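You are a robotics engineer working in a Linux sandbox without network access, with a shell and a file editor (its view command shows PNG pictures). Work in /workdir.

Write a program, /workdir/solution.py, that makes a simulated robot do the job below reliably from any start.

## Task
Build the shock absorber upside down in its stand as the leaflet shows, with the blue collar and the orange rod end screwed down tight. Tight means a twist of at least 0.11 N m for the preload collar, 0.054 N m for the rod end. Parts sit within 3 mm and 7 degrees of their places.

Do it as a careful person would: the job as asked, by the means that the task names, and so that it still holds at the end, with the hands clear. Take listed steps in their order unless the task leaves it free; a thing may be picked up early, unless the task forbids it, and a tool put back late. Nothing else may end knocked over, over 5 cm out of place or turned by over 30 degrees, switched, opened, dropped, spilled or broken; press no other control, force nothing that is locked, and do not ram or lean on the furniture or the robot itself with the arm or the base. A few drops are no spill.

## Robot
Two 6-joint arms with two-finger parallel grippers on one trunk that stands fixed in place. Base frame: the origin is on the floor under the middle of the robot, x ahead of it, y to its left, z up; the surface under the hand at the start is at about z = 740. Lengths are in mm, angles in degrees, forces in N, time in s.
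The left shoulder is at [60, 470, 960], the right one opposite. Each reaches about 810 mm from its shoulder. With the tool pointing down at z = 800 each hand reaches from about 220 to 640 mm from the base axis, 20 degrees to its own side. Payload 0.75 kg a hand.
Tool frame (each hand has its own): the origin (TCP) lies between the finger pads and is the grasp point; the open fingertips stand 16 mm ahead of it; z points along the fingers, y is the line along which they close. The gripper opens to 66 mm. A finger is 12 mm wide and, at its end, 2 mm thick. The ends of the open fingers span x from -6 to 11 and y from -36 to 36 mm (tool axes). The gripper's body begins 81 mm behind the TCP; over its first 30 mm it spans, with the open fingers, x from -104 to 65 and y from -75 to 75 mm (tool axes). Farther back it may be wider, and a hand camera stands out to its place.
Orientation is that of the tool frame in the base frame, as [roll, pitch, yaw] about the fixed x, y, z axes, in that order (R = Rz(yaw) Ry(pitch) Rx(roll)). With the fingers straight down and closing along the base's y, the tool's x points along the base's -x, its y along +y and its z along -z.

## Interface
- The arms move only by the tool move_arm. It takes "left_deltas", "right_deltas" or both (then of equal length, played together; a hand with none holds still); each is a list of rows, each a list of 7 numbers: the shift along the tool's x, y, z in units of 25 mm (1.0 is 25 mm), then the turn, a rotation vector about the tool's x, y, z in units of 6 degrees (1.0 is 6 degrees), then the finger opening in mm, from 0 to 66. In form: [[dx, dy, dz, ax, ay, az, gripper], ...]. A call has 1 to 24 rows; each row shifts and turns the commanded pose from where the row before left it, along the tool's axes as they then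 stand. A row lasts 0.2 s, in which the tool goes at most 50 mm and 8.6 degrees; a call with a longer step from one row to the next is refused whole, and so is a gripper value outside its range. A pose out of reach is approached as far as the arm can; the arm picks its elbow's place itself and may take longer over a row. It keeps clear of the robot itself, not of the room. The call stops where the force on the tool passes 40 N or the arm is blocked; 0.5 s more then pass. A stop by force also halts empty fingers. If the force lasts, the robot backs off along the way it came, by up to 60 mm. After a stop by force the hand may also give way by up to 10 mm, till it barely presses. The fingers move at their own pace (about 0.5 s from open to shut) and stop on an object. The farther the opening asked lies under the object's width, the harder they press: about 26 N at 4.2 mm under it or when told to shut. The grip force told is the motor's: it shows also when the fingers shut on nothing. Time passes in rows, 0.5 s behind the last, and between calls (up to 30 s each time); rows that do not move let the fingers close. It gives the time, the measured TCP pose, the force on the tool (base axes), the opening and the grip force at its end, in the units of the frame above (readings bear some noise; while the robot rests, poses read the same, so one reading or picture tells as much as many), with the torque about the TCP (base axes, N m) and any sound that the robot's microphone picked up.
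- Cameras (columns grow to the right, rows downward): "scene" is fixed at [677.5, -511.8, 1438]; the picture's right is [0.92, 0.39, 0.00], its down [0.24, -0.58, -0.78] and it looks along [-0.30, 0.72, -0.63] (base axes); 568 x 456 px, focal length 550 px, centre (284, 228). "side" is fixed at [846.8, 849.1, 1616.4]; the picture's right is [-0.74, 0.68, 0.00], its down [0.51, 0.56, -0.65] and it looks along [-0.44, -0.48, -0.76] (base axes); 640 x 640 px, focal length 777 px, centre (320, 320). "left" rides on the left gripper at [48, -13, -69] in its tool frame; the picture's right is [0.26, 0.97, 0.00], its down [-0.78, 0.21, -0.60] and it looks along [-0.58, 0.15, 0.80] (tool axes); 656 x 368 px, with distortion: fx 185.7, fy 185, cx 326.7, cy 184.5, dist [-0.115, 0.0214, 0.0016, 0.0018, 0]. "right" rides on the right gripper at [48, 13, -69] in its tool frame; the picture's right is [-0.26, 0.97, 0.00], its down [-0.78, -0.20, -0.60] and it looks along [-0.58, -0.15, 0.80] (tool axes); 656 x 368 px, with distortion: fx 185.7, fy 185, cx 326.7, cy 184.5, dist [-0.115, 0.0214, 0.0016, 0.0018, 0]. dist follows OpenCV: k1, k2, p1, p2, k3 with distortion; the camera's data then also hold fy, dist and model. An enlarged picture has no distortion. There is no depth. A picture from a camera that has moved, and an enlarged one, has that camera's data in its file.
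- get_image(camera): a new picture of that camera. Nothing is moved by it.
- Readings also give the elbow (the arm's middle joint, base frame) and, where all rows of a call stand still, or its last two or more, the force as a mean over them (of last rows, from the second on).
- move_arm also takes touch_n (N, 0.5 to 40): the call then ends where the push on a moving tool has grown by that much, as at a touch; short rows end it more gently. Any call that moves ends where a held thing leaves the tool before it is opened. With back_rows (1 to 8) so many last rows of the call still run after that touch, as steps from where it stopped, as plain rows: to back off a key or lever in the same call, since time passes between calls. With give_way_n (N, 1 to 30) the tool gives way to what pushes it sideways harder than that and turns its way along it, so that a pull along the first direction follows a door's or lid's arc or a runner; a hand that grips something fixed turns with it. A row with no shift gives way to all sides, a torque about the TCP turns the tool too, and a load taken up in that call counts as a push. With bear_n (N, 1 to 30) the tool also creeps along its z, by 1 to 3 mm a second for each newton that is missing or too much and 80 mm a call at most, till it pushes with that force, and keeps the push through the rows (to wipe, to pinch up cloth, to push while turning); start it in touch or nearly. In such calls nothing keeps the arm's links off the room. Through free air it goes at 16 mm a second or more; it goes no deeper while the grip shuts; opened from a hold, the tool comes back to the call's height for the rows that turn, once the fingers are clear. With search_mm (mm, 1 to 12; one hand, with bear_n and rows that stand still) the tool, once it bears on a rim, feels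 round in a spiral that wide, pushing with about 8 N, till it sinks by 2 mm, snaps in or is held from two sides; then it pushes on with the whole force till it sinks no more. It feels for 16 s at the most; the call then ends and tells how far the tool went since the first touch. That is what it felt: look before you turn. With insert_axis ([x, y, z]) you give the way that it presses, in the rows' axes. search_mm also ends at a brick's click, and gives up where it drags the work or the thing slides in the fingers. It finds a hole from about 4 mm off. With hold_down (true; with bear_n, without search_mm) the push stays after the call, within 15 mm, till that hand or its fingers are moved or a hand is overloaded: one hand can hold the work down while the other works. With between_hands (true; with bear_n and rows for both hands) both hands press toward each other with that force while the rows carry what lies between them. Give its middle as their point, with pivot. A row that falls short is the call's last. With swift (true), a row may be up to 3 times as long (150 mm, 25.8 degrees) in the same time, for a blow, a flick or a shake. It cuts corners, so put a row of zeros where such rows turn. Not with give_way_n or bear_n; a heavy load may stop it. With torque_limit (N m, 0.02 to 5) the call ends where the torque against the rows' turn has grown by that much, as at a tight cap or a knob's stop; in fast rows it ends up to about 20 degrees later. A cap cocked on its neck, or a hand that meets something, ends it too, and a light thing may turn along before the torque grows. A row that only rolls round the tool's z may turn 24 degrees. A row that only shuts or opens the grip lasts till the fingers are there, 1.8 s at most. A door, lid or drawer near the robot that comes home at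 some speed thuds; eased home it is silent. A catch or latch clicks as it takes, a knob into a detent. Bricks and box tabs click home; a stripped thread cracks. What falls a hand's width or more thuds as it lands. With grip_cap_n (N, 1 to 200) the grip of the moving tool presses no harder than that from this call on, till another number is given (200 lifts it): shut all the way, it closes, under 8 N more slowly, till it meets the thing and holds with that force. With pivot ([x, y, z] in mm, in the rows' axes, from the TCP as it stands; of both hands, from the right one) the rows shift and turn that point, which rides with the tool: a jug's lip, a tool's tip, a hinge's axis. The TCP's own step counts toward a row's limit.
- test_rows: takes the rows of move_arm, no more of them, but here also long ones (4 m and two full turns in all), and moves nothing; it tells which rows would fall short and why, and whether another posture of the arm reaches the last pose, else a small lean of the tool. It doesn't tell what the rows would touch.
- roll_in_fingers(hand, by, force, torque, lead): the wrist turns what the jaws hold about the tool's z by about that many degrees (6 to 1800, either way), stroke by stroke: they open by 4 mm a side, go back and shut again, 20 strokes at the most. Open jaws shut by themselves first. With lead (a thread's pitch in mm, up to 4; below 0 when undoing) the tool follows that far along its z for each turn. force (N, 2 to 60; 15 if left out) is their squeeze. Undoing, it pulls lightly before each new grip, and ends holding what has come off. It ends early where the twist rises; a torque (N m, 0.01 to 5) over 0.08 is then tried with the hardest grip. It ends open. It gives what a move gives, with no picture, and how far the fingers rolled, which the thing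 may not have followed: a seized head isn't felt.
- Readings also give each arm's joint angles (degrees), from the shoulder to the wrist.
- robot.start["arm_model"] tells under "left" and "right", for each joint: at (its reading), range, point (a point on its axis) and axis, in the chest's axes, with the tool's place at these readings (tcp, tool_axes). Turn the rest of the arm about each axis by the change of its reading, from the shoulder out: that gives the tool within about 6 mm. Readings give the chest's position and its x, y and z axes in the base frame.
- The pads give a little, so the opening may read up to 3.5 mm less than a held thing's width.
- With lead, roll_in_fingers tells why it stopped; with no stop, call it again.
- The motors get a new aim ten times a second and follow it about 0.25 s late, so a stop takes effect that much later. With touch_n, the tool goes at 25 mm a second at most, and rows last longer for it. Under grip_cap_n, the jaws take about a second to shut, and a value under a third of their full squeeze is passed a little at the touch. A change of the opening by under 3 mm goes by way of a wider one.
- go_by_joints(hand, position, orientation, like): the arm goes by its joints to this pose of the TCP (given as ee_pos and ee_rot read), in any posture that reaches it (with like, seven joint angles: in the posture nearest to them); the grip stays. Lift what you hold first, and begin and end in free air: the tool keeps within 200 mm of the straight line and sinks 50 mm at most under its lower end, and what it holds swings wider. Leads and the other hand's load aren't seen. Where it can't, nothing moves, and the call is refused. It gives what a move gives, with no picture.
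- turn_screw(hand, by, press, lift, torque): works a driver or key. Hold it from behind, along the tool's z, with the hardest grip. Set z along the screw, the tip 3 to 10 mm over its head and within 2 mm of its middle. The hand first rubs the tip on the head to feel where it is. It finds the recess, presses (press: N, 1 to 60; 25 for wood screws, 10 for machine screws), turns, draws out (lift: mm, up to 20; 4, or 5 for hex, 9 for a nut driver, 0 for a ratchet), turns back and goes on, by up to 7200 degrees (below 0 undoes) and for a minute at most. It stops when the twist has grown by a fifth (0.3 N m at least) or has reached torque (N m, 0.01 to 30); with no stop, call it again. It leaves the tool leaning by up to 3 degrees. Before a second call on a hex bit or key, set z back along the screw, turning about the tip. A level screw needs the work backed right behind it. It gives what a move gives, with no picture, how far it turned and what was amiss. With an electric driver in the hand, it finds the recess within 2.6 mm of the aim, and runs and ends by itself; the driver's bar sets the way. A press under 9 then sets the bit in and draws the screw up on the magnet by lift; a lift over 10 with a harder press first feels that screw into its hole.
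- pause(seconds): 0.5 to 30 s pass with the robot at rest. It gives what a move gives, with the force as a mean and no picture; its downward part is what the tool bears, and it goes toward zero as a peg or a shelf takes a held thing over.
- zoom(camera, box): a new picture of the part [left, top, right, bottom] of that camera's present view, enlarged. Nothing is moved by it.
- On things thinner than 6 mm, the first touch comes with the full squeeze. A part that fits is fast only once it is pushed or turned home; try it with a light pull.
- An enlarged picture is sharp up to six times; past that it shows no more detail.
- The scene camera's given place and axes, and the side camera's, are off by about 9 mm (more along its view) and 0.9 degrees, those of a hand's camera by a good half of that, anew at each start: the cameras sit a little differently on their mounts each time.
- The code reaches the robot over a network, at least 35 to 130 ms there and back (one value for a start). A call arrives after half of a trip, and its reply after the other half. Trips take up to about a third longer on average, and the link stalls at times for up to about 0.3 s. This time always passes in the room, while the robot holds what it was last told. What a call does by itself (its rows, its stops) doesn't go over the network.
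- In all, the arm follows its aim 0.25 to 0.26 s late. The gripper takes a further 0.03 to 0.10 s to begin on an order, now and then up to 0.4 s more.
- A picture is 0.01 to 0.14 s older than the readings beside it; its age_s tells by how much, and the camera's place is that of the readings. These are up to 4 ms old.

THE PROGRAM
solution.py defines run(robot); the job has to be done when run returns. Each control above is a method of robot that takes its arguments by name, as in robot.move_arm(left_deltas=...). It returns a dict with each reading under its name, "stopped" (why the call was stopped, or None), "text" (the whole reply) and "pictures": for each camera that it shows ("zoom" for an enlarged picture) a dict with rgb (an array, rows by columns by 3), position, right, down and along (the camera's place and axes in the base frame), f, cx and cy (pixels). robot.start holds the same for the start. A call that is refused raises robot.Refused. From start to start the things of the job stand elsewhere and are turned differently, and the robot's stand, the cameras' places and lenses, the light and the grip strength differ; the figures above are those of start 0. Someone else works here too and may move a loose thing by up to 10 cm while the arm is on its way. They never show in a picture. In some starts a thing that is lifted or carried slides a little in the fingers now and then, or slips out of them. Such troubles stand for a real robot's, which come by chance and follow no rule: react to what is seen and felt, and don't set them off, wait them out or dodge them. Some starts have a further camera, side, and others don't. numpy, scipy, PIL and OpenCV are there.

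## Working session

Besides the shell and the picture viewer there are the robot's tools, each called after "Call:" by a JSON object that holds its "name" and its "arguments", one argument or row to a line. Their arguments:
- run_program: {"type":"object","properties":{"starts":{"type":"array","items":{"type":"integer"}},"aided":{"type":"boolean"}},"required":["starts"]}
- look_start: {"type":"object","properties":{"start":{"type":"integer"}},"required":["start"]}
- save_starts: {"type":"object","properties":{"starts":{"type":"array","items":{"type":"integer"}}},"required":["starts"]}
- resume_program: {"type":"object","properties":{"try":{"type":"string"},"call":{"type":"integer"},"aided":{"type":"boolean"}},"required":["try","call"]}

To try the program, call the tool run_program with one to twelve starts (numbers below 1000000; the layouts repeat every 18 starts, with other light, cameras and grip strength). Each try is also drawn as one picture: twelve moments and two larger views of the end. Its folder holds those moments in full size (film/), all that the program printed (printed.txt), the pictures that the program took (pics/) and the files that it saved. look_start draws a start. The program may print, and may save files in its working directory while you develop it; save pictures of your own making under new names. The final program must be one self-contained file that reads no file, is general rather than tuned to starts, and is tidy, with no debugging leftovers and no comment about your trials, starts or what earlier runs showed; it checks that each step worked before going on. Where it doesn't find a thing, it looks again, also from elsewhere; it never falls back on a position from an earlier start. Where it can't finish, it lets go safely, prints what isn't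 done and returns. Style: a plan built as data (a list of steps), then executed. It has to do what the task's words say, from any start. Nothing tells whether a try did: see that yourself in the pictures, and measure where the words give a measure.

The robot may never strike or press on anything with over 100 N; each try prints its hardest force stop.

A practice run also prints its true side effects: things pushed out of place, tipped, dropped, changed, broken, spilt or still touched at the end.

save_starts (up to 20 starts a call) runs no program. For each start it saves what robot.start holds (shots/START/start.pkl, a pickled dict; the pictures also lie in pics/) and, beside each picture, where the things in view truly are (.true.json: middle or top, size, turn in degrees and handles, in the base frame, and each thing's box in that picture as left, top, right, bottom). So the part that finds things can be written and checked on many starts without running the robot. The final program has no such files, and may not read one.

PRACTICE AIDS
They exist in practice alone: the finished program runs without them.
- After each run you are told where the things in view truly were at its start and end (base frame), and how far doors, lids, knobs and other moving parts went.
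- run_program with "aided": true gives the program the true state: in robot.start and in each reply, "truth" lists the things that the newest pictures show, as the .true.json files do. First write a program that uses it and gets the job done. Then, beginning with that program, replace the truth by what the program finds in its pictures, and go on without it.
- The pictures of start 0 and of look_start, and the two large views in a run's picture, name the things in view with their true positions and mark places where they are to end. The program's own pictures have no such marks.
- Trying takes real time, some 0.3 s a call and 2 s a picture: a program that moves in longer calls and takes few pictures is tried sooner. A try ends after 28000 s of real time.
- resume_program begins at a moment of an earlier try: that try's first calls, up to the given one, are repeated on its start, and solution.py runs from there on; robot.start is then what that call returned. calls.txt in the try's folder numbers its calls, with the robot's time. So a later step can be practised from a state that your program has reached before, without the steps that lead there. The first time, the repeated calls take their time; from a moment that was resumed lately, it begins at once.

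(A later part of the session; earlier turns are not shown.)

Call:
{"name": "run_program", "arguments": {
  "starts": [154,160,164,165,166,167,168,174,177,179,180,187],
  "aided": true
}}

```text
start 154: the program ran to its end; ended at 1095 s after 701 calls; force stops 0; side effects: none; picture: runs/035_start154/film.png
truly, at the start (base frame, mm): shock stand middle [425.0, 242.0, 755.0], turned -173.0 degrees; shock body middle [463.0, 95.0, 804.0], turned -90.0 degrees; bump stop middle [506.0, -76.0, 745.0], turned 117.0 degrees; coil spring middle [518.0, 133.0, 772.0], turned -18.0 degrees; spring seat middle [334.0, 169.0, 746.0], turned 67.0 degrees; preload collar middle [450.0, 146.0, 748.0], turned 65.0 degrees; rod end middle [366.0, -24.0, 753.0], turned -77.0 degrees; leaflet middle [393.0, 585.0, 873.0], turned -89.0 degrees; spare tailgate middle [593.0, 414.0, 745.0], turned -101.0 degrees; shock parts holder middle [431.0, 45.0, 751.0], turned -90.0 degrees; spare hood middle [611.0, 251.0, 744.0], turned -77.0 degrees; throttle lever middle [590.0, -21.0, 796.0], slid to -0.0 (shut -22.0, open 22.0); transmitter power switch middle [578.0, -58.0, 780.0], turned to -12.0 degrees (shut -12.0, open 12.0); steering wheel middle [596.0, -105.0, 789.0], turned to -0.0 degrees (shut -35.0, open 35.0); roof hatch middle [593.0, 563.0, 744.0], turned -73.0 degrees; transmitter battery middle [613.0, -55.0, 786.0], turned -86.0 degrees
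truly, at the end (base frame, mm): shock stand middle [425.0, 243.0, 755.0], turned -178.0 degrees; shock body middle [425.0, 243.0, 813.0], turned -1.0 degrees; bump stop middle [425.0, 243.0, 832.0], turned -53.0 degrees; coil spring middle [424.0, 243.0, 821.0], turned -22.0 degrees; spring seat middle [424.0, 243.0, 855.0], turned 107.0 degrees; preload collar middle [425.0, 243.0, 785.0], turned 106.0 degrees; rod end middle [425.0, 243.0, 875.0], turned -1.0 degrees; left tow shackle middle [372.0, -460.0, 827.0], turned to 0.0 degrees (shut 0.0, open 100.0); right tow shackle middle [428.0, -460.0, 827.0], turned to 0.0 degrees (shut 0.0, open 100.0); temperature dial middle [462.0, -402.0, 816.0], turned to 0.0 degrees (shut 0.0, open 240.0); left front truck wheel middle [304.0, -556.0, 793.0], turned to 0.0 degrees (shut 0.0, open 360.0); leaflet middle [393.0, 585.0, 873.0], turned -89.0 degrees; soldering station switch middle [444.0, -354.0, 762.0], turned to -12.0 degrees (shut -12.0, open 12.0); sandpaper sheet middle [383.0, -396.0, 741.0], its own corners [[406.0, -344.0, 740.0], [327.0, -386.0, 740.0], [360.0, -448.0, 740.0], [439.0, -406.0, 740.0]], 100% lying open; soldering station middle [567.0, -399.0, 794.0], turned -90.0 degrees; right front truck wheel middle [496.0, -556.0, 793.0], turned to 0.0 degrees (shut 0.0, open 360.0)
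truly, parts that move: throttle lever slides from -22 (shut) to 22 (open) mm: -0 at the start, -0 to -0 on the way, -0 at the end; transmitter power switch turns from -12 (shut) to 12 (open) degrees: -12 at the start, -12 to -12 on the way, -12 at the end; steering wheel turns from -35 (shut) to 35 (open) degrees: -0 at the start, -0 to -0 on the way, -0 at the end; temperature dial turns from 0 (shut) to 240 (open) degrees: 0 at the start, 0 to 0 on the way, 0 at the end; left tow shackle turns from 0 (shut) to 100 (open) degrees: 0 at the start, 0 to 0 on the way, 0 at the end; right tow shackle turns from 0 (shut) to 100 (open) degrees: 0 at the start, 0 to 0 on the way, 0 at the end; soldering station switch turns from -12 (shut) to 12 (open) degrees: -12 at the start, -12 to -12 on the way, -12 at the end; left front truck wheel turns from 0 (shut) to 360 (open) degrees: 0 at the start, 0 to 0 on the way, 0 at the end
put the bump stop on: the fingers do not get down to the bump stop
put the bump stop on: the fingers do not get down to the bump stop
The shock absorber is built.

start 160: the program ran to its end; ended at 1247 s after 793 calls; force stops 0; side effects: none; picture: runs/035_start160/film.png
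truly, at the start (base frame, mm): shock stand middle [381.0, 127.0, 755.0], turned 166.0 degrees; shock body middle [471.0, 0.0, 804.0], turned -86.0 degrees; bump stop middle [362.0, -57.0, 745.0], turned -129.0 degrees; coil spring middle [494.0, -101.0, 778.0], turned 42.0 degrees; spring seat middle [475.0, -198.0, 746.0], turned 152.0 degrees; preload collar middle [491.0, -285.0, 744.0], turned 36.0 degrees; rod end middle [335.0, -170.0, 753.0], turned -102.0 degrees; shock parts holder middle [443.0, -52.0, 751.0], turned -86.0 degrees; lamp board jig middle [585.0, -10.0, 749.0], turned -90.0 degrees; throttle lever middle [590.0, -121.0, 796.0], slid to -0.0 (shut -22.0, open 22.0); transmitter power switch middle [578.0, -158.0, 780.0], turned to -12.0 degrees (shut -12.0, open 12.0)
truly, at the end (base frame, mm): shock stand middle [384.0, 126.0, 755.0], turned 164.0 degrees; shock body middle [384.0, 126.0, 813.0], turned -19.0 degrees; bump stop middle [384.0, 126.0, 832.0], turned -136.0 degrees; coil spring middle [383.0, 126.0, 821.0], turned 103.0 degrees; spring seat middle [384.0, 126.0, 855.0], turned 164.0 degrees; preload collar middle [384.0, 126.0, 785.0], turned 3.0 degrees; rod end middle [384.0, 126.0, 875.0], turned -3.0 degrees; leaflet middle [386.0, 475.0, 873.0], turned -92.0 degrees; right tow shackle middle [428.0, -560.0, 827.0], turned to 0.0 degrees (shut 0.0, open 100.0); temperature dial middle [462.0, -502.0, 816.0], turned to 0.0 degrees (shut 0.0, open 240.0); soldering station switch middle [444.0, -454.0, 762.0], turned to -12.0 degrees (shut -12.0, open 12.0); sandpaper sheet middle [383.0, -496.0, 741.0], its own corners [[406.0, -444.0, 740.0], [327.0, -486.0, 740.0], [360.0, -548.0, 740.0], [439.0, -506.0, 740.0]],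 100% lying open; soldering station middle [567.0, -499.0, 794.0], turned -90.0 degrees; left front truck wheel middle [304.0, -656.0, 793.0], turned to 0.0 degrees (shut 0.0, open 360.0); iron cord middle [534.0, -375.0, 748.0]; right steering knuckle middle [470.0, -653.0, 795.0], turned to 0.0 degrees (shut -14.0, open 14.0)
truly, parts that move: throttle lever slides from -22 (shut) to 22 (open) mm: -0 at the start, -0 to -0 on the way, -0 at the end; transmitter power switch turns from -12 (shut) to 12 (open) degrees: -12 at the start, -12 to -12 on the way, -12 at the end; temperature dial turns from 0 (shut) to 240 (open) degrees: 0 at the start, 0 to 0 on the way, 0 at the end; soldering station switch turns from -12 (shut) to 12 (open) degrees: -12 at the start, -12 to -12 on the way, -12 at the end; right tow shackle turns from 0 (shut) to 100 (open) degrees: 0 at the start, 0 to 0 on the way, 0 at the end; steering wheel turns from -35 (shut) to 35 (open) degrees: -0 at the start, -0 to -0 on the way, -0 at the end; left front truck wheel turns from 0 (shut) to 360 (open) degrees: 0 at the start, 0 to 0 on the way, 0 at the end; right steering knuckle turns from -14 (shut) to 14 (open) degrees: 0 at the start, 0 to 0 on the way, 0 at the end
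The shock absorber is built.

start 164: the program ran to its end; ended at 1226 s after 747 calls; force stops 0; side effects: none; picture: runs/035_start164/film.png
truly, at the start (base frame, mm): shock stand middle [482.0, 187.0, 755.0], turned -66.0 degrees; shock body middle [512.0, 31.0, 804.0], turned -94.0 degrees; bump stop middle [449.0, -140.0, 745.0], turned 140.0 degrees; coil spring middle [370.0, 1.0, 772.0], turned -21.0 degrees; spring seat middle [519.0, -194.0, 746.0], turned 39.0 degrees; preload collar middle [534.0, -58.0, 750.0], turned -67.0 degrees; rod end middle [384.0, -66.0, 753.0], turned 83.0 degrees; shock parts holder middle [476.0, -16.0, 751.0], turned -94.0 degrees; spare hood middle [661.0, 151.0, 744.0], turned -77.0 degrees; leaflet middle [442.0, 505.0, 873.0], turned -90.0 degrees; spare tailgate middle [643.0, 314.0, 745.0], turned -101.0 degrees; lamp board jig middle [635.0, -10.0, 749.0], turned -90.0 degrees; print support scrap middle [708.0, 18.0, 747.0], turned -60.0 degrees; throttle lever middle [640.0, -121.0, 796.0], slid to -0.0 (shut -22.0, open 22.0); print support scrap middle [740.0, 39.0, 745.0], turned -90.0 degrees; sponge middle [770.0, 240.0, 756.0]
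truly, at the end (base frame, mm): shock stand middle [487.0, 185.0, 755.0], turned -71.0 degrees; shock body middle [487.0, 185.0, 813.0], turned -74.0 degrees; bump stop middle [487.0, 185.0, 832.0], turned -13.0 degrees; coil spring middle [487.0, 186.0, 821.0], turned 31.0 degrees; spring seat middle [487.0, 186.0, 855.0], turned 23.0 degrees; preload collar middle [487.0, 185.0, 785.0], turned 41.0 degrees; rod end middle [487.0, 185.0, 875.0], turned 168.0 degrees; leaflet middle [442.0, 505.0, 873.0], turned -90.0 degrees; left tow shackle middle [422.0, -560.0, 827.0], turned to 0.0 degrees (shut 0.0, open 100.0); right tow shackle middle [478.0, -560.0, 827.0], turned to 0.0 degrees (shut 0.0, open 100.0); temperature dial middle [512.0, -502.0, 816.0], turned to 0.0 degrees (shut 0.0, open 240.0); sandpaper sheet middle [433.0, -496.0, 741.0], its own corners [[456.0, -444.0, 740.0], [377.0, -486.0, 740.0], [410.0, -548.0, 740.0], [489.0, -506.0, 740.0]], 100% lying open; tie rod middle [438.0, -623.0, 806.0], slid to 0.0 (shut -8.0, open 8.0); left front truck wheel middle [354.0, -656.0, 793.0], turned to 0.0 degrees (shut 0.0, open 360.0); left steering knuckle middle [380.0, -653.0, 795.0], turned to 0.0 degrees (shut -14.0, open 14.0); soldering station middle [617.0, -499.0, 794.0], turned -90.0 degrees
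truly, parts that move: throttle lever slides from -22 (shut) to 22 (open) mm: -0 at the start, -0 to -0 on the way, -0 at the end; left tow shackle turns from 0 (shut) to 100 (open) degrees: 0 at the start, 0 to 0 on the way, 0 at the end; temperature dial turns from 0 (shut) to 240 (open) degrees: 0 at the start, 0 to 0 on the way, 0 at the end; right tow shackle turns from 0 (shut) to 100 (open) degrees: 0 at the start, 0 to 0 on the way, 0 at the end; tie rod slides from -8 (shut) to 8 (open) mm: 0 at the start, 0 to 0 on the way, 0 at the end; left front truck wheel turns from 0 (shut) to 360 (open) degrees: 0 at the start, 0 to 0 on the way, 0 at the end; left steering knuckle turns from -14 (shut) to 14 (open) degrees: 0 at the start, 0 to 0 on the way, 0 at the end; steering wheel turns from -35 (shut) to 35 (open) degrees: -0 at the start, -0 to -0 on the way, -0 at the end
The shock absorber is built.

start 165: the program ran to its end; ended at 1194 s after 758 calls; force stops 0; side effects: none; picture: runs/035_start165/film.png
truly, at the start (base frame, mm): shock stand middle [375.0, 115.0, 755.0], turned 62.0 degrees; shock body middle [389.0, -75.0, 804.0], turned -80.0 degrees; bump stop middle [462.0, -5.0, 745.0], turned 61.0 degrees; coil spring middle [388.0, 14.0, 772.0], turned 71.0 degrees; spring seat middle [469.0, -85.0, 746.0], turned 104.0 degrees; preload collar middle [312.0, -207.0, 748.0], turned 169.0 degrees; rod end middle [252.0, 11.0, 753.0], turned 57.0 degrees; shock parts holder middle [366.0, -130.0, 751.0], turned -80.0 degrees; leaflet middle [360.0, 445.0, 873.0], turned -89.0 degrees; throttle lever middle [540.0, -221.0, 796.0], slid to -0.0 (shut -22.0, open 22.0); transmitter power switch middle [528.0,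 -258.0, 780.0], turned to -12.0 degrees (shut -12.0, open 12.0); spare tailgate middle [543.0, 214.0, 745.0], turned -101.0 degrees; lamp board jig middle [535.0, -110.0, 749.0], turned -90.0 degrees; transmitter battery middle [563.0, -255.0, 786.0], turned -86.0 degrees; steering wheel middle [546.0, -305.0, 789.0], turned to -0.0 degrees (shut -35.0, open 35.0); radio transmitter middle [557.0, -264.0, 788.0], turned -86.0 degrees
truly, at the end (base frame, mm): shock stand middle [377.0, 114.0, 755.0], turned 58.0 degrees; shock body middle [377.0, 114.0, 813.0], turned 55.0 degrees; bump stop middle [377.0, 114.0, 832.0], turned -53.0 degrees; coil spring middle [377.0, 114.0, 821.0], turned 49.0 degrees; spring seat middle [377.0, 114.0, 855.0], turned -174.0 degrees; preload collar middle [377.0, 114.0, 785.0], turned 86.0 degrees; rod end middle [377.0, 114.0, 875.0], turned 178.0 degrees; leaflet middle [360.0, 445.0, 873.0], turned -89.0 degrees; temperature dial middle [412.0, -602.0, 816.0], turned to 0.0 degrees (shut 0.0, open 240.0); left tow shackle middle [322.0, -660.0, 827.0], turned to 0.0 degrees (shut 0.0, open 100.0); right tow shackle middle [378.0, -660.0, 827.0], turned to 0.0 degrees (shut 0.0, open 100.0); soldering station middle [517.0, -600.0, 794.0], turned -90.0 degrees; steering wheel middle [546.0, -305.0, 789.0], turned to -0.0 degrees (shut -35.0, open 35.0); iron cord middle [484.0, -475.0, 748.0]; transmitter power switch middle [528.0, -258.0, 780.0], turned to -12.0 degrees (shut -12.0, open 12.0); sandpaper sheet middle [333.0, -596.0, 741.0], its own corners [[356.0, -544.0, 740.0], [277.0, -586.0, 740.0], [310.0, -648.0, 740.0], [389.0, -606.0, 740.0]], 100% lying open
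truly, parts that move: throttle lever slides from -22 (shut) to 22 (open) mm: -0 at the start, -0 to -0 on the way, -0 at the end; transmitter power switch turns from -12 (shut) to 12 (open) degrees: -12 at the start, -12 to -12 on the way, -12 at the end; steering wheel turns from -35 (shut) to 35 (open) degrees: -0 at the start, -0 to -0 on the way, -0 at the end; temperature dial turns from 0 (shut) to 240 (open) degrees: 0 at the start, 0 to 0 on the way, 0 at the end; left tow shackle turns from 0 (shut) to 100 (open) degrees: 0 at the start, 0 to 0 on the way, 0 at the end; right tow shackle turns from 0 (shut) to 100 (open) degrees: 0 at the start, 0 to 0 on the way, 0 at the end
The shock absorber is built.

start 166: the program ran to its end; ended at 1142 s after 762 calls; force stops 0; side effects: none; picture: runs/035_start166/film.png
truly, at the start (base frame, mm): shock stand middle [447.0, 132.0, 755.0], turned 74.0 degrees; shock body middle [487.0, -41.0, 804.0], turned -93.0 degrees; bump stop middle [454.0, -255.0, 745.0], turned 82.0 degrees; coil spring middle [326.0, -37.0, 772.0], turned 96.0 degrees; spring seat middle [340.0, 133.0, 746.0], turned 23.0 degrees; preload collar middle [529.0, 40.0, 744.0], turned 99.0 degrees; rod end middle [294.0, -116.0, 753.0], turned 100.0 degrees; shock parts holder middle [452.0, -89.0, 751.0], turned -93.0 degrees; throttle lever middle [590.0, -171.0, 796.0], slid to -0.0 (shut -22.0, open 22.0); transmitter power switch middle [578.0, -208.0, 780.0], turned to -12.0 degrees (shut -12.0, open 12.0); steering wheel middle [596.0, -255.0, 789.0], turned to -0.0 degrees (shut -35.0, open 35.0); transmitter battery middle [613.0, -205.0, 786.0], turned -86.0 degrees; radio transmitter middle [607.0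, -214.0, 788.0], turned -86.0 degrees; lamp board jig middle [585.0, -60.0, 749.0], turned -90.0 degrees; lamp lead middle [650.0, -97.0, 744.0]; soldering iron middle [652.0, -365.0, 788.0], turned -90.0 degrees
truly, at the end (base frame, mm): shock stand middle [457.0, 90.0, 755.0], turned 60.0 degrees; shock body middle [457.0, 90.0, 813.0], turned -123.0 degrees; bump stop middle [457.0, 90.0, 832.0], turned 69.0 degrees; coil spring middle [457.0, 89.0, 821.0], turned 112.0 degrees; spring seat middle [457.0, 90.0, 855.0], turned -34.0 degrees; preload collar middle [457.0, 90.0, 785.0], turned 137.0 degrees; rod end middle [457.0, 90.0, 875.0], turned -137.0 degrees; leaflet middle [423.0, 438.0, 873.0], turned -90.0 degrees; left tow shackle middle [372.0, -610.0, 827.0], turned to 0.0 degrees (shut 0.0, open 100.0); temperature dial middle [462.0, -552.0, 816.0], turned to 0.0 degrees (shut 0.0, open 240.0); soldering station switch middle [444.0, -504.0, 762.0], turned to -12.0 degrees (shut -12.0, open 12.0); sandpaper sheet middle [383.0, -546.0, 741.0], its own corners [[406.0, -494.0, 740.0], [327.0, -536.0, 740.0], [360.0, -598.0, 740.0], [439.0, -556.0, 740.0]], 100% lying open; soldering station middle [567.0, -550.0, 794.0], turned -90.0 degrees; iron cord middle [534.0, -425.0, 748.0]; left front truck wheel middle [304.0, -706.0, 793.0], turned to 0.0 degrees (shut 0.0, open 360.0)
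truly, parts that move: throttle lever slides from -22 (shut) to 22 (open) mm: -0 at the start, -0 to -0 on the way, -0 at the end; transmitter power switch turns from -12 (shut) to 12 (open) degrees: -12 at the start, -12 to -12 on the way, -12 at the end; steering wheel turns from -35 (shut) to 35 (open) degrees: -0 at the start, -0 to -0 on the way, -0 at the end; temperature dial turns from 0 (shut) to 240 (open) degrees: 0 at the start, 0 to 0 on the way, 0 at the end; soldering station switch turns from -12 (shut) to 12 (open) degrees: -12 at the start, -12 to -12 on the way, -12 at the end; left tow shackle turns from 0 (shut) to 100 (open) degrees: 0 at the start, 0 to 0 on the way, 0 at the end; right tow shackle turns from 0 (shut) to 100 (open) degrees: 0 at the start, 0 to 0 on the way, 0 at the end; tie rod slides from -8 (shut) to 8 (open) mm: 0 at the start, 0 to 0 on the way, 0 at the end
The shock absorber is built.

start 167: the program ran to its end; ended at 958 s after 617 calls; force stops 0; side effects: none; picture: runs/035_start167/film.png
truly, at the start (base frame, mm): shock stand middle [487.0, 139.0, 755.0], turned -93.0 degrees; shock body middle [539.0, -13.0, 804.0], turned -92.0 degrees; bump stop middle [394.0, 109.0, 745.0], turned 109.0 degrees; coil spring middle [366.0, 7.0, 772.0], turned 95.0 degrees; spring seat middle [443.0, 19.0, 749.0], turned -59.0 degrees; preload collar middle [500.0, -139.0, 750.0], turned -133.0 degrees; rod end middle [350.0, 46.0, 753.0], turned 44.0 degrees; leaflet middle [447.0, 486.0, 873.0], turned -87.0 degrees; spare tailgate middle [643.0, 314.0, 745.0], turned -101.0 degrees; shock parts holder middle [505.0, -62.0, 751.0], turned -92.0 degrees; spare hood middle [661.0, 150.0, 744.0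], turned -77.0 degrees; roof hatch middle [643.0, 463.0, 744.0], turned -73.0 degrees
truly, at the end (base frame, mm): shock stand middle [487.0, 139.0, 755.0], turned -96.0 degrees; shock body middle [487.0, 139.0, 813.0], turned -99.0 degrees; bump stop middle [487.0, 139.0, 832.0], turned 9.0 degrees; coil spring middle [487.0, 139.0, 821.0], turned 127.0 degrees; spring seat middle [487.0, 139.0, 855.0], turned 168.0 degrees; preload collar middle [487.0, 139.0, 785.0], turned -173.0 degrees; rod end middle [487.0, 139.0, 875.0], turned -159.0 degrees; leaflet middle [447.0, 486.0, 873.0], turned -87.0 degrees; sandpaper sheet middle [433.0, -496.0, 741.0], its own corners [[456.0, -444.0, 740.0], [377.0, -486.0, 740.0], [410.0, -548.0, 740.0], [489.0, -506.0, 740.0]], 100% lying open; left front truck wheel middle [354.0, -656.0, 793.0], turned to 0.0 degrees (shut 0.0, open 360.0); soldering station middle [617.0, -500.0, 794.0], turned -90.0 degrees
truly, parts that move: transmitter power switch turns from -12 (shut) to 12 (open) degrees: -12 at the start, -12 to -12 on the way, -12 at the end; steering wheel turns from -35 (shut) to 35 (open) degrees: -0 at the start, -0 to -0 on the way, -0 at the end; throttle lever slides from -22 (shut) to 22 (open) mm: -0 at the start, -0 to -0 on the way, -0 at the end; left front truck wheel turns from 0 (shut) to 360 (open) degrees: 0 at the start, 0 to 0 on the way, 0 at the end; soldering station switch turns from -12 (shut) to 12 (open) degrees: -12 at the start, -12 to -12 on the way, -12 at the end
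The shock absorber is built.

start 168: the program ran to its end; ended at 978 s after 674 calls; force stops 0; side effects: none; picture: runs/035_start168/film.png
truly, at the start (base frame, mm): shock stand middle [393.0, 208.0, 755.0], turned -81.0 degrees; shock body middle [451.0, 72.0, 804.0], turned -97.0 degrees; bump stop middle [375.0, 114.0, 751.0], turned -138.0 degrees; coil spring middle [506.0, 15.0, 772.0], turned -143.0 degrees; spring seat middle [478.0, 239.0, 746.0], turned -177.0 degrees; preload collar middle [308.0, 38.0, 744.0], turned 108.0 degrees; rod end middle [511.0, -25.0, 753.0], turned 23.0 degrees; shock parts holder middle [413.0, 27.0, 751.0], turned -97.0 degrees; throttle lever middle [590.0, -21.0, 796.0], slid to -0.0 (shut -22.0, open 22.0); transmitter power switch middle [578.0, -58.0, 780.0], turned to -12.0 degrees (shut -12.0, open 12.0); steering wheel middle [596.0, -105.0, 789.0], turned to -0.0 degrees (shut -35.0, open 35.0); transmitter battery middle [613.0, -55.0, 786.0], turned -86.0 degrees; radio transmitter middle [607.0, -64.0, 788.0], turned -86.0 degrees; leaflet middle [404.0, 542.0, 873.0], turned -95.0 degrees; lamp board jig middle [585.0, 90.0, 749.0], turned -90.0 degrees; lamp lead middle [650.0, 53.0, 744.0]
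truly, at the end (base frame, mm): shock stand middle [394.0, 207.0, 755.0], turned -87.0 degrees; shock body middle [394.0, 207.0, 813.0], turned -90.0 degrees; bump stop middle [394.0, 208.0, 832.0], turned -154.0 degrees; coil spring middle [394.0, 208.0, 821.0], turned -109.0 degrees; spring seat middle [394.0, 208.0, 855.0], turned 168.0 degrees; preload collar middle [394.0, 207.0, 785.0], turned 113.0 degrees; rod end middle [394.0, 207.0, 875.0], turned -178.0 degrees; left tow shackle middle [372.0, -460.0, 827.0], turned to 0.0 degrees (shut 0.0, open 100.0); right tow shackle middle [428.0, -460.0, 827.0], turned to 0.0 degrees (shut 0.0, open 100.0); temperature dial middle [462.0, -402.0, 816.0], turned to 0.0 degrees (shut 0.0, open 240.0); tie rod middle [388.0, -523.0, 806.0], slid to 0.0 (shut -8.0, open 8.0); leaflet middle [404.0, 542.0, 873.0], turned -95.0 degrees; left steering knuckle middle [330.0, -553.0, 795.0], turned to 0.0 degrees (shut -14.0, open 14.0); left front truck wheel middle [304.0, -556.0, 793.0], turned to 0.0 degrees (shut 0.0, open 360.0); soldering station switch middle [444.0, -354.0, 762.0], turned to -12.0 degrees (shut -12.0, open 12.0); sandpaper sheet middle [383.0, -396.0, 741.0], its own corners [[406.0, -344.0, 740.0], [327.0, -386.0, 740.0], [360.0, -448.0, 740.0], [439.0, -406.0, 740.0]], 100% lying open
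truly, parts that move: throttle lever slides from -22 (shut) to 22 (open) mm: -0 at the start, -0 to -0 on the way, -0 at the end; transmitter power switch turns from -12 (shut) to 12 (open) degrees: -12 at the start, -12 to -12 on the way, -12 at the end; steering wheel turns from -35 (shut) to 35 (open) degrees: -0 at the start, -0 to -0 on the way, -0 at the end; temperature dial turns from 0 (shut) to 240 (open) degrees: 0 at the start, 0 to 0 on the way, 0 at the end; soldering station switch turns from -12 (shut) to 12 (open) degrees: -12 at the start, -12 to -12 on the way, -12 at the end; left tow shackle turns from 0 (shut) to 100 (open) degrees: 0 at the start, 0 to 0 on the way, 0 at the end; right tow shackle turns from 0 (shut) to 100 (open) degrees: 0 at the start, 0 to 0 on the way, 0 at the end; tie rod slides from -8 (shut) to 8 (open) mm: 0 at the start, 0 to 0 on the way, 0 at the end
The shock absorber is built.

start 174: the program ran to its end; ended at 873 s after 631 calls; force stops 0; side effects: none; picture: runs/035_start174/film.png
truly, at the start (base frame, mm): shock stand middle [455.0, 183.0, 755.0], turned -172.0 degrees; shock body middle [478.0, 29.0, 804.0], turned -91.0 degrees; bump stop middle [333.0, 49.0, 745.0], turned -152.0 degrees; coil spring middle [314.0, -24.0, 772.0], turned -140.0 degrees; spring seat middle [389.0, -69.0, 752.0], turned -27.0 degrees; preload collar middle [362.0, 112.0, 744.0], turned -65.0 degrees; rod end middle [508.0, 90.0, 753.0], turned 162.0 degrees; shock parts holder middle [446.0, -20.0, 751.0], turned -91.0 degrees; spare tailgate middle [593.0, 364.0, 745.0], turned -101.0 degrees; throttle lever middle [590.0, -71.0, 796.0], slid to -0.0 (shut -22.0, open 22.0); leaflet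 middle [392.0, 552.0, 873.0], turned -88.0 degrees; transmitter power switch middle [578.0, -108.0, 780.0], turned to -12.0 degrees (shut -12.0, open 12.0); spare hood middle [611.0, 200.0, 744.0], turned -77.0 degrees; steering wheel middle [596.0, -155.0, 789.0], turned to -0.0 degrees (shut -35.0, open 35.0); transmitter battery middle [613.0, -105.0, 786.0], turned -86.0 degrees; radio transmitter middle [607.0, -114.0, 788.0], turned -86.0 degrees
truly, at the end (base frame, mm): shock stand middle [459.0, 181.0, 755.0], turned -177.0 degrees; shock body middle [459.0, 181.0, 813.0], turned -180.0 degrees; bump stop middle [459.0, 181.0, 832.0], turned 157.0 degrees; coil spring middle [458.0, 181.0, 821.0], turned -122.0 degrees; spring seat middle [459.0, 181.0, 855.0], turned -25.0 degrees; preload collar middle [459.0, 181.0, 785.0], turned -79.0 degrees; rod end middle [459.0, 181.0, 875.0], turned -179.0 degrees; leaflet middle [392.0, 552.0, 873.0], turned -88.0 degrees; temperature dial middle [462.0, -452.0, 816.0], turned to 0.0 degrees (shut 0.0, open 240.0); soldering station switch middle [444.0, -404.0, 762.0], turned to -12.0 degrees (shut -12.0, open 12.0); sandpaper sheet middle [383.0, -446.0, 741.0], its own corners [[406.0, -394.0, 740.0], [327.0, -436.0, 740.0], [360.0, -498.0, 740.0], [439.0, -456.0, 740.0]], 100% lying open; left front truck wheel middle [304.0, -606.0, 793.0], turned to 0.0 degrees (shut 0.0, open 360.0); soldering station middle [567.0, -450.0, 794.0], turned -90.0 degrees; iron cord middle [534.0, -325.0, 748.0]; right front truck wheel middle [496.0, -606.0, 793.0], turned to 0.0 degrees (shut 0.0, open 360.0)
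truly, parts that move: throttle lever slides from -22 (shut) to 22 (open) mm: -0 at the start, -0 to -0 on the way, -0 at the end; transmitter power switch turns from -12 (shut) to 12 (open) degrees: -12 at the start, -12 to -12 on the way, -12 at the end; steering wheel turns from -35 (shut) to 35 (open) degrees: -0 at the start, -0 to -0 on the way, -0 at the end; temperature dial turns from 0 (shut) to 240 (open) degrees: 0 at the start, 0 to 0 on the way, 0 at the end; left tow shackle turns from 0 (shut) to 100 (open) degrees: 0 at the start, 0 to 0 on the way, 0 at the end; soldering station switch turns from -12 (shut) to 12 (open) degrees: -12 at the start, -12 to -12 on the way, -12 at the end; left front truck wheel turns from 0 (shut) to 360 (open) degrees: 0 at the start, 0 to 0 on the way, 0 at the end; right front truck wheel turns from 0 (shut) to 360 (open) degrees: 0 at the start, 0 to 0 on the way, 0 at the end
The shock absorber is built.

start 177: the program ran to its end; ended at 1094 s after 674 calls; force stops 0; side effects: none; picture: runs/035_start177/film.png
truly, at the start (base frame, mm): shock stand middle [413.0, 109.0, 755.0], turned 108.0 degrees; shock body middle [477.0, -79.0, 804.0], turned -87.0 degrees; bump stop middle [318.0, -102.0, 745.0], turned -12.0 degrees; coil spring middle [519.0, 1.0, 772.0], turned 133.0 degrees; spring seat middle [343.0, -189.0, 746.0], turned 42.0 degrees; preload collar middle [302.0, -8.0, 744.0], turned 153.0 degrees; rod end middle [370.0, -2.0, 753.0], turned -114.0 degrees; shock parts holder middle [448.0, -131.0, 751.0], turned -87.0 degrees; throttle lever middle [590.0, -171.0, 796.0], slid to -0.0 (shut -22.0, open 22.0); spare hood middle [611.0, 100.0, 744.0], turned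 -77.0 degrees; transmitter power switch middle [578.0, -208.0, 780.0], turned to -12.0 degrees (shut -12.0, open 12.0); spare tailgate middle [593.0, 264.0, 745.0], turned -101.0 degrees; steering wheel middle [596.0, -255.0, 789.0], turned to -0.0 degrees (shut -35.0, open 35.0); transmitter battery middle [613.0, -205.0, 786.0], turned -86.0 degrees; radio transmitter middle [607.0, -214.0, 788.0], turned -86.0 degrees; lamp board jig middle [585.0, -60.0, 749.0], turned -90.0 degrees
truly, at the end (base frame, mm): shock stand middle [412.0, 109.0, 755.0], turned 100.0 degrees; shock body middle [412.0, 109.0, 813.0], turned -83.0 degrees; bump stop middle [412.0, 110.0, 832.0], turned 33.0 degrees; coil spring middle [411.0, 110.0, 821.0], turned 107.0 degrees; spring seat middle [412.0, 110.0, 855.0], turned 60.0 degrees; preload collar middle [412.0, 109.0, 785.0], turned 76.0 degrees; rod end middle [412.0, 109.0, 875.0], turned -7.0 degrees; leaflet middle [386.0, 517.0, 873.0], turned -92.0 degrees; left tow shackle middle [372.0, -610.0, 827.0], turned to 0.0 degrees (shut 0.0, open 100.0); temperature dial middle [462.0, -552.0, 816.0], turned to 0.0 degrees (shut 0.0, open 240.0); soldering station switch middle [444.0, -504.0, 762.0], turned to -12.0 degrees (shut -12.0, open 12.0); sandpaper sheet middle [383.0, -546.0, 741.0], its own corners [[406.0, -494.0, 740.0], [327.0, -536.0, 740.0], [360.0, -598.0, 740.0], [439.0, -556.0, 740.0]], 100% lying open; soldering station middle [567.0, -550.0, 794.0], turned -90.0 degrees; tie rod middle [388.0, -673.0, 806.0], slid to 0.0 (shut -8.0, open 8.0); iron cord middle [534.0, -425.0, 748.0]; left front truck wheel middle [304.0, -706.0, 793.0], turned to 0.0 degrees (shut 0.0, open 360.0)
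truly, parts that move: throttle lever slides from -22 (shut) to 22 (open) mm: -0 at the start, -0 to -0 on the way, -0 at the end; transmitter power switch turns from -12 (shut) to 12 (open) degrees: -12 at the start, -12 to -12 on the way, -12 at the end; steering wheel turns from -35 (shut) to 35 (open) degrees: -0 at the start, -0 to -0 on the way, -0 at the end; temperature dial turns from 0 (shut) to 240 (open) degrees: 0 at the start, 0 to 0 on the way, 0 at the end; left tow shackle turns from 0 (shut) to 100 (open) degrees: 0 at the start, 0 to 0 on the way, 0 at the end; soldering station switch turns from -12 (shut) to 12 (open) degrees: -12 at the start, -12 to -12 on the way, -12 at the end; tie rod slides from -8 (shut) to 8 (open) mm: 0 at the start, 0 to 0 on the way, 0 at the end; left front truck wheel turns from 0 (shut) to 360 (open) degrees: 0 at the start, 0 to 0 on the way, 0 at the end
The shock absorber is built.

start 179: the program ran to its end; ended at 1144 s after 736 calls; force stops 0; side effects: none; picture: runs/035_start179/film.png
truly, at the start (base frame, mm): shock stand middle [346.0, 226.0, 755.0], turned -167.0 degrees; shock body middle [366.0, -10.0, 804.0], turned -83.0 degrees; bump stop middle [239.0, 42.0, 745.0], turned 61.0 degrees; coil spring middle [270.0, -205.0, 772.0], turned -144.0 degrees; spring seat middle [323.0, 75.0, 746.0], turned 89.0 degrees; preload collar middle [232.0, -50.0, 744.0], turned -9.0 degrees; rod end middle [398.0, 93.0, 753.0], turned -134.0 degrees; shock parts holder middle [341.0, -64.0, 751.0], turned -83.0 degrees; throttle lever middle [490.0, -121.0, 796.0], slid to -0.0 (shut -22.0, open 22.0); lamp board jig middle [485.0, -10.0, 749.0], turned -90.0 degrees; transmitter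 power switch middle [478.0, -158.0, 780.0], turned to -12.0 degrees (shut -12.0, open 12.0); transmitter battery middle [513.0, -155.0, 786.0], turned -86.0 degrees; leaflet middle [286.0, 510.0, 873.0], turned -91.0 degrees; radio transmitter middle [507.0, -164.0, 788.0], turned -86.0 degrees; steering wheel middle [496.0, -205.0, 789.0], turned to -0.0 degrees (shut -35.0, open 35.0); lamp lead middle [550.0, -47.0, 744.0]
truly, at the end (base frame, mm): shock stand middle [364.0, 203.0, 755.0], turned -172.0 degrees; shock body middle [364.0, 203.0, 813.0], turned 5.0 degrees; bump stop middle [364.0, 204.0, 832.0], turned 32.0 degrees; coil spring middle [363.0, 204.0, 821.0], turned -40.0 degrees; spring seat middle [364.0, 204.0, 855.0], turned 87.0 degrees; preload collar middle [364.0, 203.0, 785.0], turned -90.0 degrees; rod end middle [364.0, 203.0, 875.0], turned -26.0 degrees; leaflet middle [286.0, 510.0, 873.0], turned -91.0 degrees; temperature dial middle [362.0, -502.0, 816.0], turned to 0.0 degrees (shut 0.0, open 240.0); left tow shackle middle [272.0, -560.0, 827.0], turned to 0.0 degrees (shut 0.0, open 100.0); right tow shackle middle [328.0, -560.0, 827.0], turned to 0.0 degrees (shut 0.0, open 100.0); soldering station middle [467.0, -499.0, 794.0], turned -90.0 degrees; sandpaper sheet middle [283.0, -496.0, 741.0], its own corners [[306.0, -444.0, 740.0], [227.0, -486.0, 740.0], [260.0, -548.0, 740.0], [339.0, -506.0, 740.0]], 100% lying open; tie rod middle [288.0, -623.0, 806.0], slid to 0.0 (shut -8.0, open 8.0); iron cord middle [434.0, -375.0, 748.0]; soldering iron middle [552.0, -315.0, 788.0], turned -90.0 degrees
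truly, parts that move: throttle lever slides from -22 (shut) to 22 (open) mm: -0 at the start, -0 to -0 on the way, -0 at the end; transmitter power switch turns from -12 (shut) to 12 (open) degrees: -12 at the start, -12 to -12 on the way, -12 at the end; steering wheel turns from -35 (shut) to 35 (open) degrees: -0 at the start, -0 to -0 on the way, -0 at the end; temperature dial turns from 0 (shut) to 240 (open) degrees: 0 at the start, 0 to 0 on the way, 0 at the end; right tow shackle turns from 0 (shut) to 100 (open) degrees: 0 at the start, 0 to 0 on the way, 0 at the end; left tow shackle turns from 0 (shut) to 100 (open) degrees: 0 at the start, 0 to 0 on the way, 0 at the end; soldering station switch turns from -12 (shut) to 12 (open) degrees: -12 at the start, -12 to -12 on the way, -12 at the end; tie rod slides from -8 (shut) to 8 (open) mm: 0 at the start, 0 to 0 on the way, 0 at the end
The shock absorber is built.

start 180: the program ran to its end; ended at 1159 s after 539 calls; force stops 0; side effects: none; picture: runs/035_start180/film.png
truly, at the start (base frame, mm): shock stand middle [352.0, 237.0, 755.0], turned 163.0 degrees; shock body middle [413.0, 45.0, 804.0], turned -90.0 degrees; bump stop middle [320.0, -178.0, 745.0], turned -29.0 degrees; coil spring middle [398.0, 115.0, 772.0], turned -135.0 degrees; spring seat middle [316.0, 12.0, 749.0], turned -116.0 degrees; preload collar middle [299.0, 150.0, 744.0], turned 94.0 degrees; rod end middle [458.0, -77.0, 753.0], turned 86.0 degrees; shock parts holder middle [381.0, -5.0, 751.0], turned -90.0 degrees; throttle lever middle [540.0, -71.0, 796.0], slid to -0.0 (shut -22.0, open 22.0); transmitter power switch middle [528.0, -108.0, 780.0], turned to -12.0 degrees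 (shut -12.0, open 12.0); steering wheel middle [546.0, -155.0, 789.0], turned to -0.0 degrees (shut -35.0, open 35.0); transmitter battery middle [563.0, -105.0, 786.0], turned -86.0 degrees; radio transmitter middle [557.0, -114.0, 788.0], turned -86.0 degrees; lamp board jig middle [535.0, 40.0, 749.0], turned -90.0 degrees; spare hood middle [561.0, 200.0, 744.0], turned -77.0 degrees; spare tailgate middle [543.0, 364.0, 745.0], turned -101.0 degrees
truly, at the end (base frame, mm): shock stand middle [346.0, 246.0, 755.0], turned 156.0 degrees; shock body middle [346.0, 245.0, 813.0], turned -26.0 degrees; bump stop middle [320.0, -178.0, 745.0], turned -29.0 degrees; coil spring middle [398.0, 115.0, 772.0], turned -135.0 degrees; spring seat middle [316.0, 12.0, 749.0], turned -117.0 degrees; preload collar middle [346.0, 245.0, 785.0], turned 116.0 degrees; rod end middle [458.0, -77.0, 753.0], turned 86.0 degrees; leaflet middle [343.0, 601.0, 873.0], turned -89.0 degrees; temperature dial middle [412.0, -452.0, 816.0], turned to 0.0 degrees (shut 0.0, open 240.0); roof hatch middle [543.0, 513.0, 744.0], turned -73.0 degrees; nylon mount block middle [528.0, 622.0, 753.0], turned -109.0 degrees; spare tailgate middle [543.0, 364.0, 745.0], turned -101.0 degrees; soldering station middle [517.0, -450.0, 794.0], turned -90.0 degrees
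truly, parts that move: throttle lever slides from -22 (shut) to 22 (open) mm: -0 at the start, -0 to -0 on the way, -0 at the end; transmitter power switch turns from -12 (shut) to 12 (open) degrees: -12 at the start, -12 to -12 on the way, -12 at the end; steering wheel turns from -35 (shut) to 35 (open) degrees: -0 at the start, -0 to -0 on the way, -0 at the end; temperature dial turns from 0 (shut) to 240 (open) degrees: 0 at the start, 0 to 0 on the way, 0 at the end; soldering station switch turns from -12 (shut) to 12 (open) degrees: -12 at the start, -12 to -12 on the way, -12 at the end; left tow shackle turns from 0 (shut) to 100 (open) degrees: 0 at the start, 0 to 0 on the way, 0 at the end; right tow shackle turns from 0 (shut) to 100 (open) degrees: 0 at the start, 0 to 0 on the way, 0 at the end; left steering knuckle turns from -14 (shut) to 14 (open) degrees: 0 at the start, 0 to 0 on the way, 0 at the end
put the bump stop on: the bump stop is not where it was
put the bump stop on: the bump stop is not where it was
put the bump stop on: the bump stop is not where it was
put the bump stop on: the bump stop is not where it was
put the bump stop on: the bump stop is not where it was
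put the bump stop on: the bump stop is not where it was
Not done: put the bump stop on; put the coil spring on; put the spring seat on; put the rod end on; screw the rod end tight; look the finished shock over; take the hands clear

start 187: the program ran to its end; ended at 987 s after 693 calls; force stops 0; side effects: none; picture: runs/035_start187/film.png
truly, at the start (base frame, mm): shock stand middle [467.0, 225.0, 755.0], turned 9.0 degrees; shock body middle [462.0, 42.0, 804.0], turned -90.0 degrees; bump stop middle [502.0, -26.0, 745.0], turned 53.0 degrees; coil spring middle [324.0, 85.0, 772.0], turned 108.0 degrees; spring seat middle [380.0, -72.0, 752.0], turned 132.0 degrees; preload collar middle [438.0, 129.0, 744.0], turned 80.0 degrees; rod end middle [329.0, -8.0, 753.0], turned -117.0 degrees; shock parts holder middle [430.0, -8.0, 751.0], turned -90.0 degrees; throttle lever middle [590.0, -71.0, 796.0], slid to -0.0 (shut -22.0, open 22.0); transmitter power switch middle [578.0, -108.0, 780.0], turned to -12.0 degrees (shut -12.0, open 12.0); steering wheel middle [596.0, -155.0, 789.0], turned to -0.0 degrees (shut -35.0, open 35.0); transmitter battery middle [613.0, -105.0, 786.0], turned -86.0 degrees; radio transmitter middle [607.0, -114.0, 788.0], turned -86.0 degrees; lamp board jig middle [585.0, 40.0, 749.0], turned -90.0 degrees; spare hood middle [611.0, 201.0, 744.0], turned -77.0 degrees; leaflet middle [414.0, 582.0, 873.0], turned -93.0 degrees
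truly, at the end (base frame, mm): shock stand middle [467.0, 226.0, 755.0], turned 4.0 degrees; shock body middle [467.0, 226.0, 813.0], turned 1.0 degrees; bump stop middle [467.0, 226.0, 832.0], turned -172.0 degrees; coil spring middle [466.0, 226.0, 821.0], turned 137.0 degrees; spring seat middle [467.0, 226.0, 855.0], turned 137.0 degrees; preload collar middle [467.0, 226.0, 785.0], turned 62.0 degrees; rod end middle [467.0, 226.0, 875.0], turned 17.0 degrees; temperature dial middle [462.0, -452.0, 816.0], turned to 0.0 degrees (shut 0.0, open 240.0); leaflet middle [414.0, 582.0, 873.0], turned -93.0 degrees; soldering station switch middle [444.0, -404.0, 762.0], turned to -12.0 degrees (shut -12.0, open 12.0); sandpaper sheet middle [383.0, -446.0, 741.0], its own corners [[406.0, -394.0, 740.0], [327.0, -436.0, 740.0], [360.0, -498.0, 740.0], [439.0, -456.0, 740.0]], 100% lying open; left front truck wheel middle [304.0, -606.0, 793.0], turned to 0.0 degrees (shut 0.0, open 360.0); soldering station middle [567.0, -449.0, 794.0], turned -90.0 degrees; right front truck wheel middle [496.0, -606.0, 793.0], turned to 0.0 degrees (shut 0.0, open 360.0); iron cord middle [534.0, -325.0, 748.0]; model truck middle [400.0, -759.0, 834.0], turned -90.0 degrees
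truly, parts that move: throttle lever slides from -22 (shut) to 22 (open) mm: -0 at the start, -0 to -0 on the way, -0 at the end; transmitter power switch turns from -12 (shut) to 12 (open) degrees: -12 at the start, -12 to -12 on the way, -12 at the end; steering wheel turns from -35 (shut) to 35 (open) degrees: -0 at the start, -0 to -0 on the way, -0 at the end; temperature dial turns from 0 (shut) to 240 (open) degrees: 0 at the start, 0 to 0 on the way, 0 at the end; soldering station switch turns from -12 (shut) to 12 (open) degrees: -12 at the start, -12 to -12 on the way, -12 at the end; left tow shackle turns from 0 (shut) to 100 (open) degrees: 0 at the start, 0 to 0 on the way, 0 at the end; right tow shackle turns from 0 (shut) to 100 (open) degrees: 0 at the start, 0 to 0 on the way, 0 at the end; left steering knuckle turns from -14 (shut) to 14 (open) degrees: 0 at the start, 0 to 0 on the way, 0 at the end
The shock absorber is built.
```

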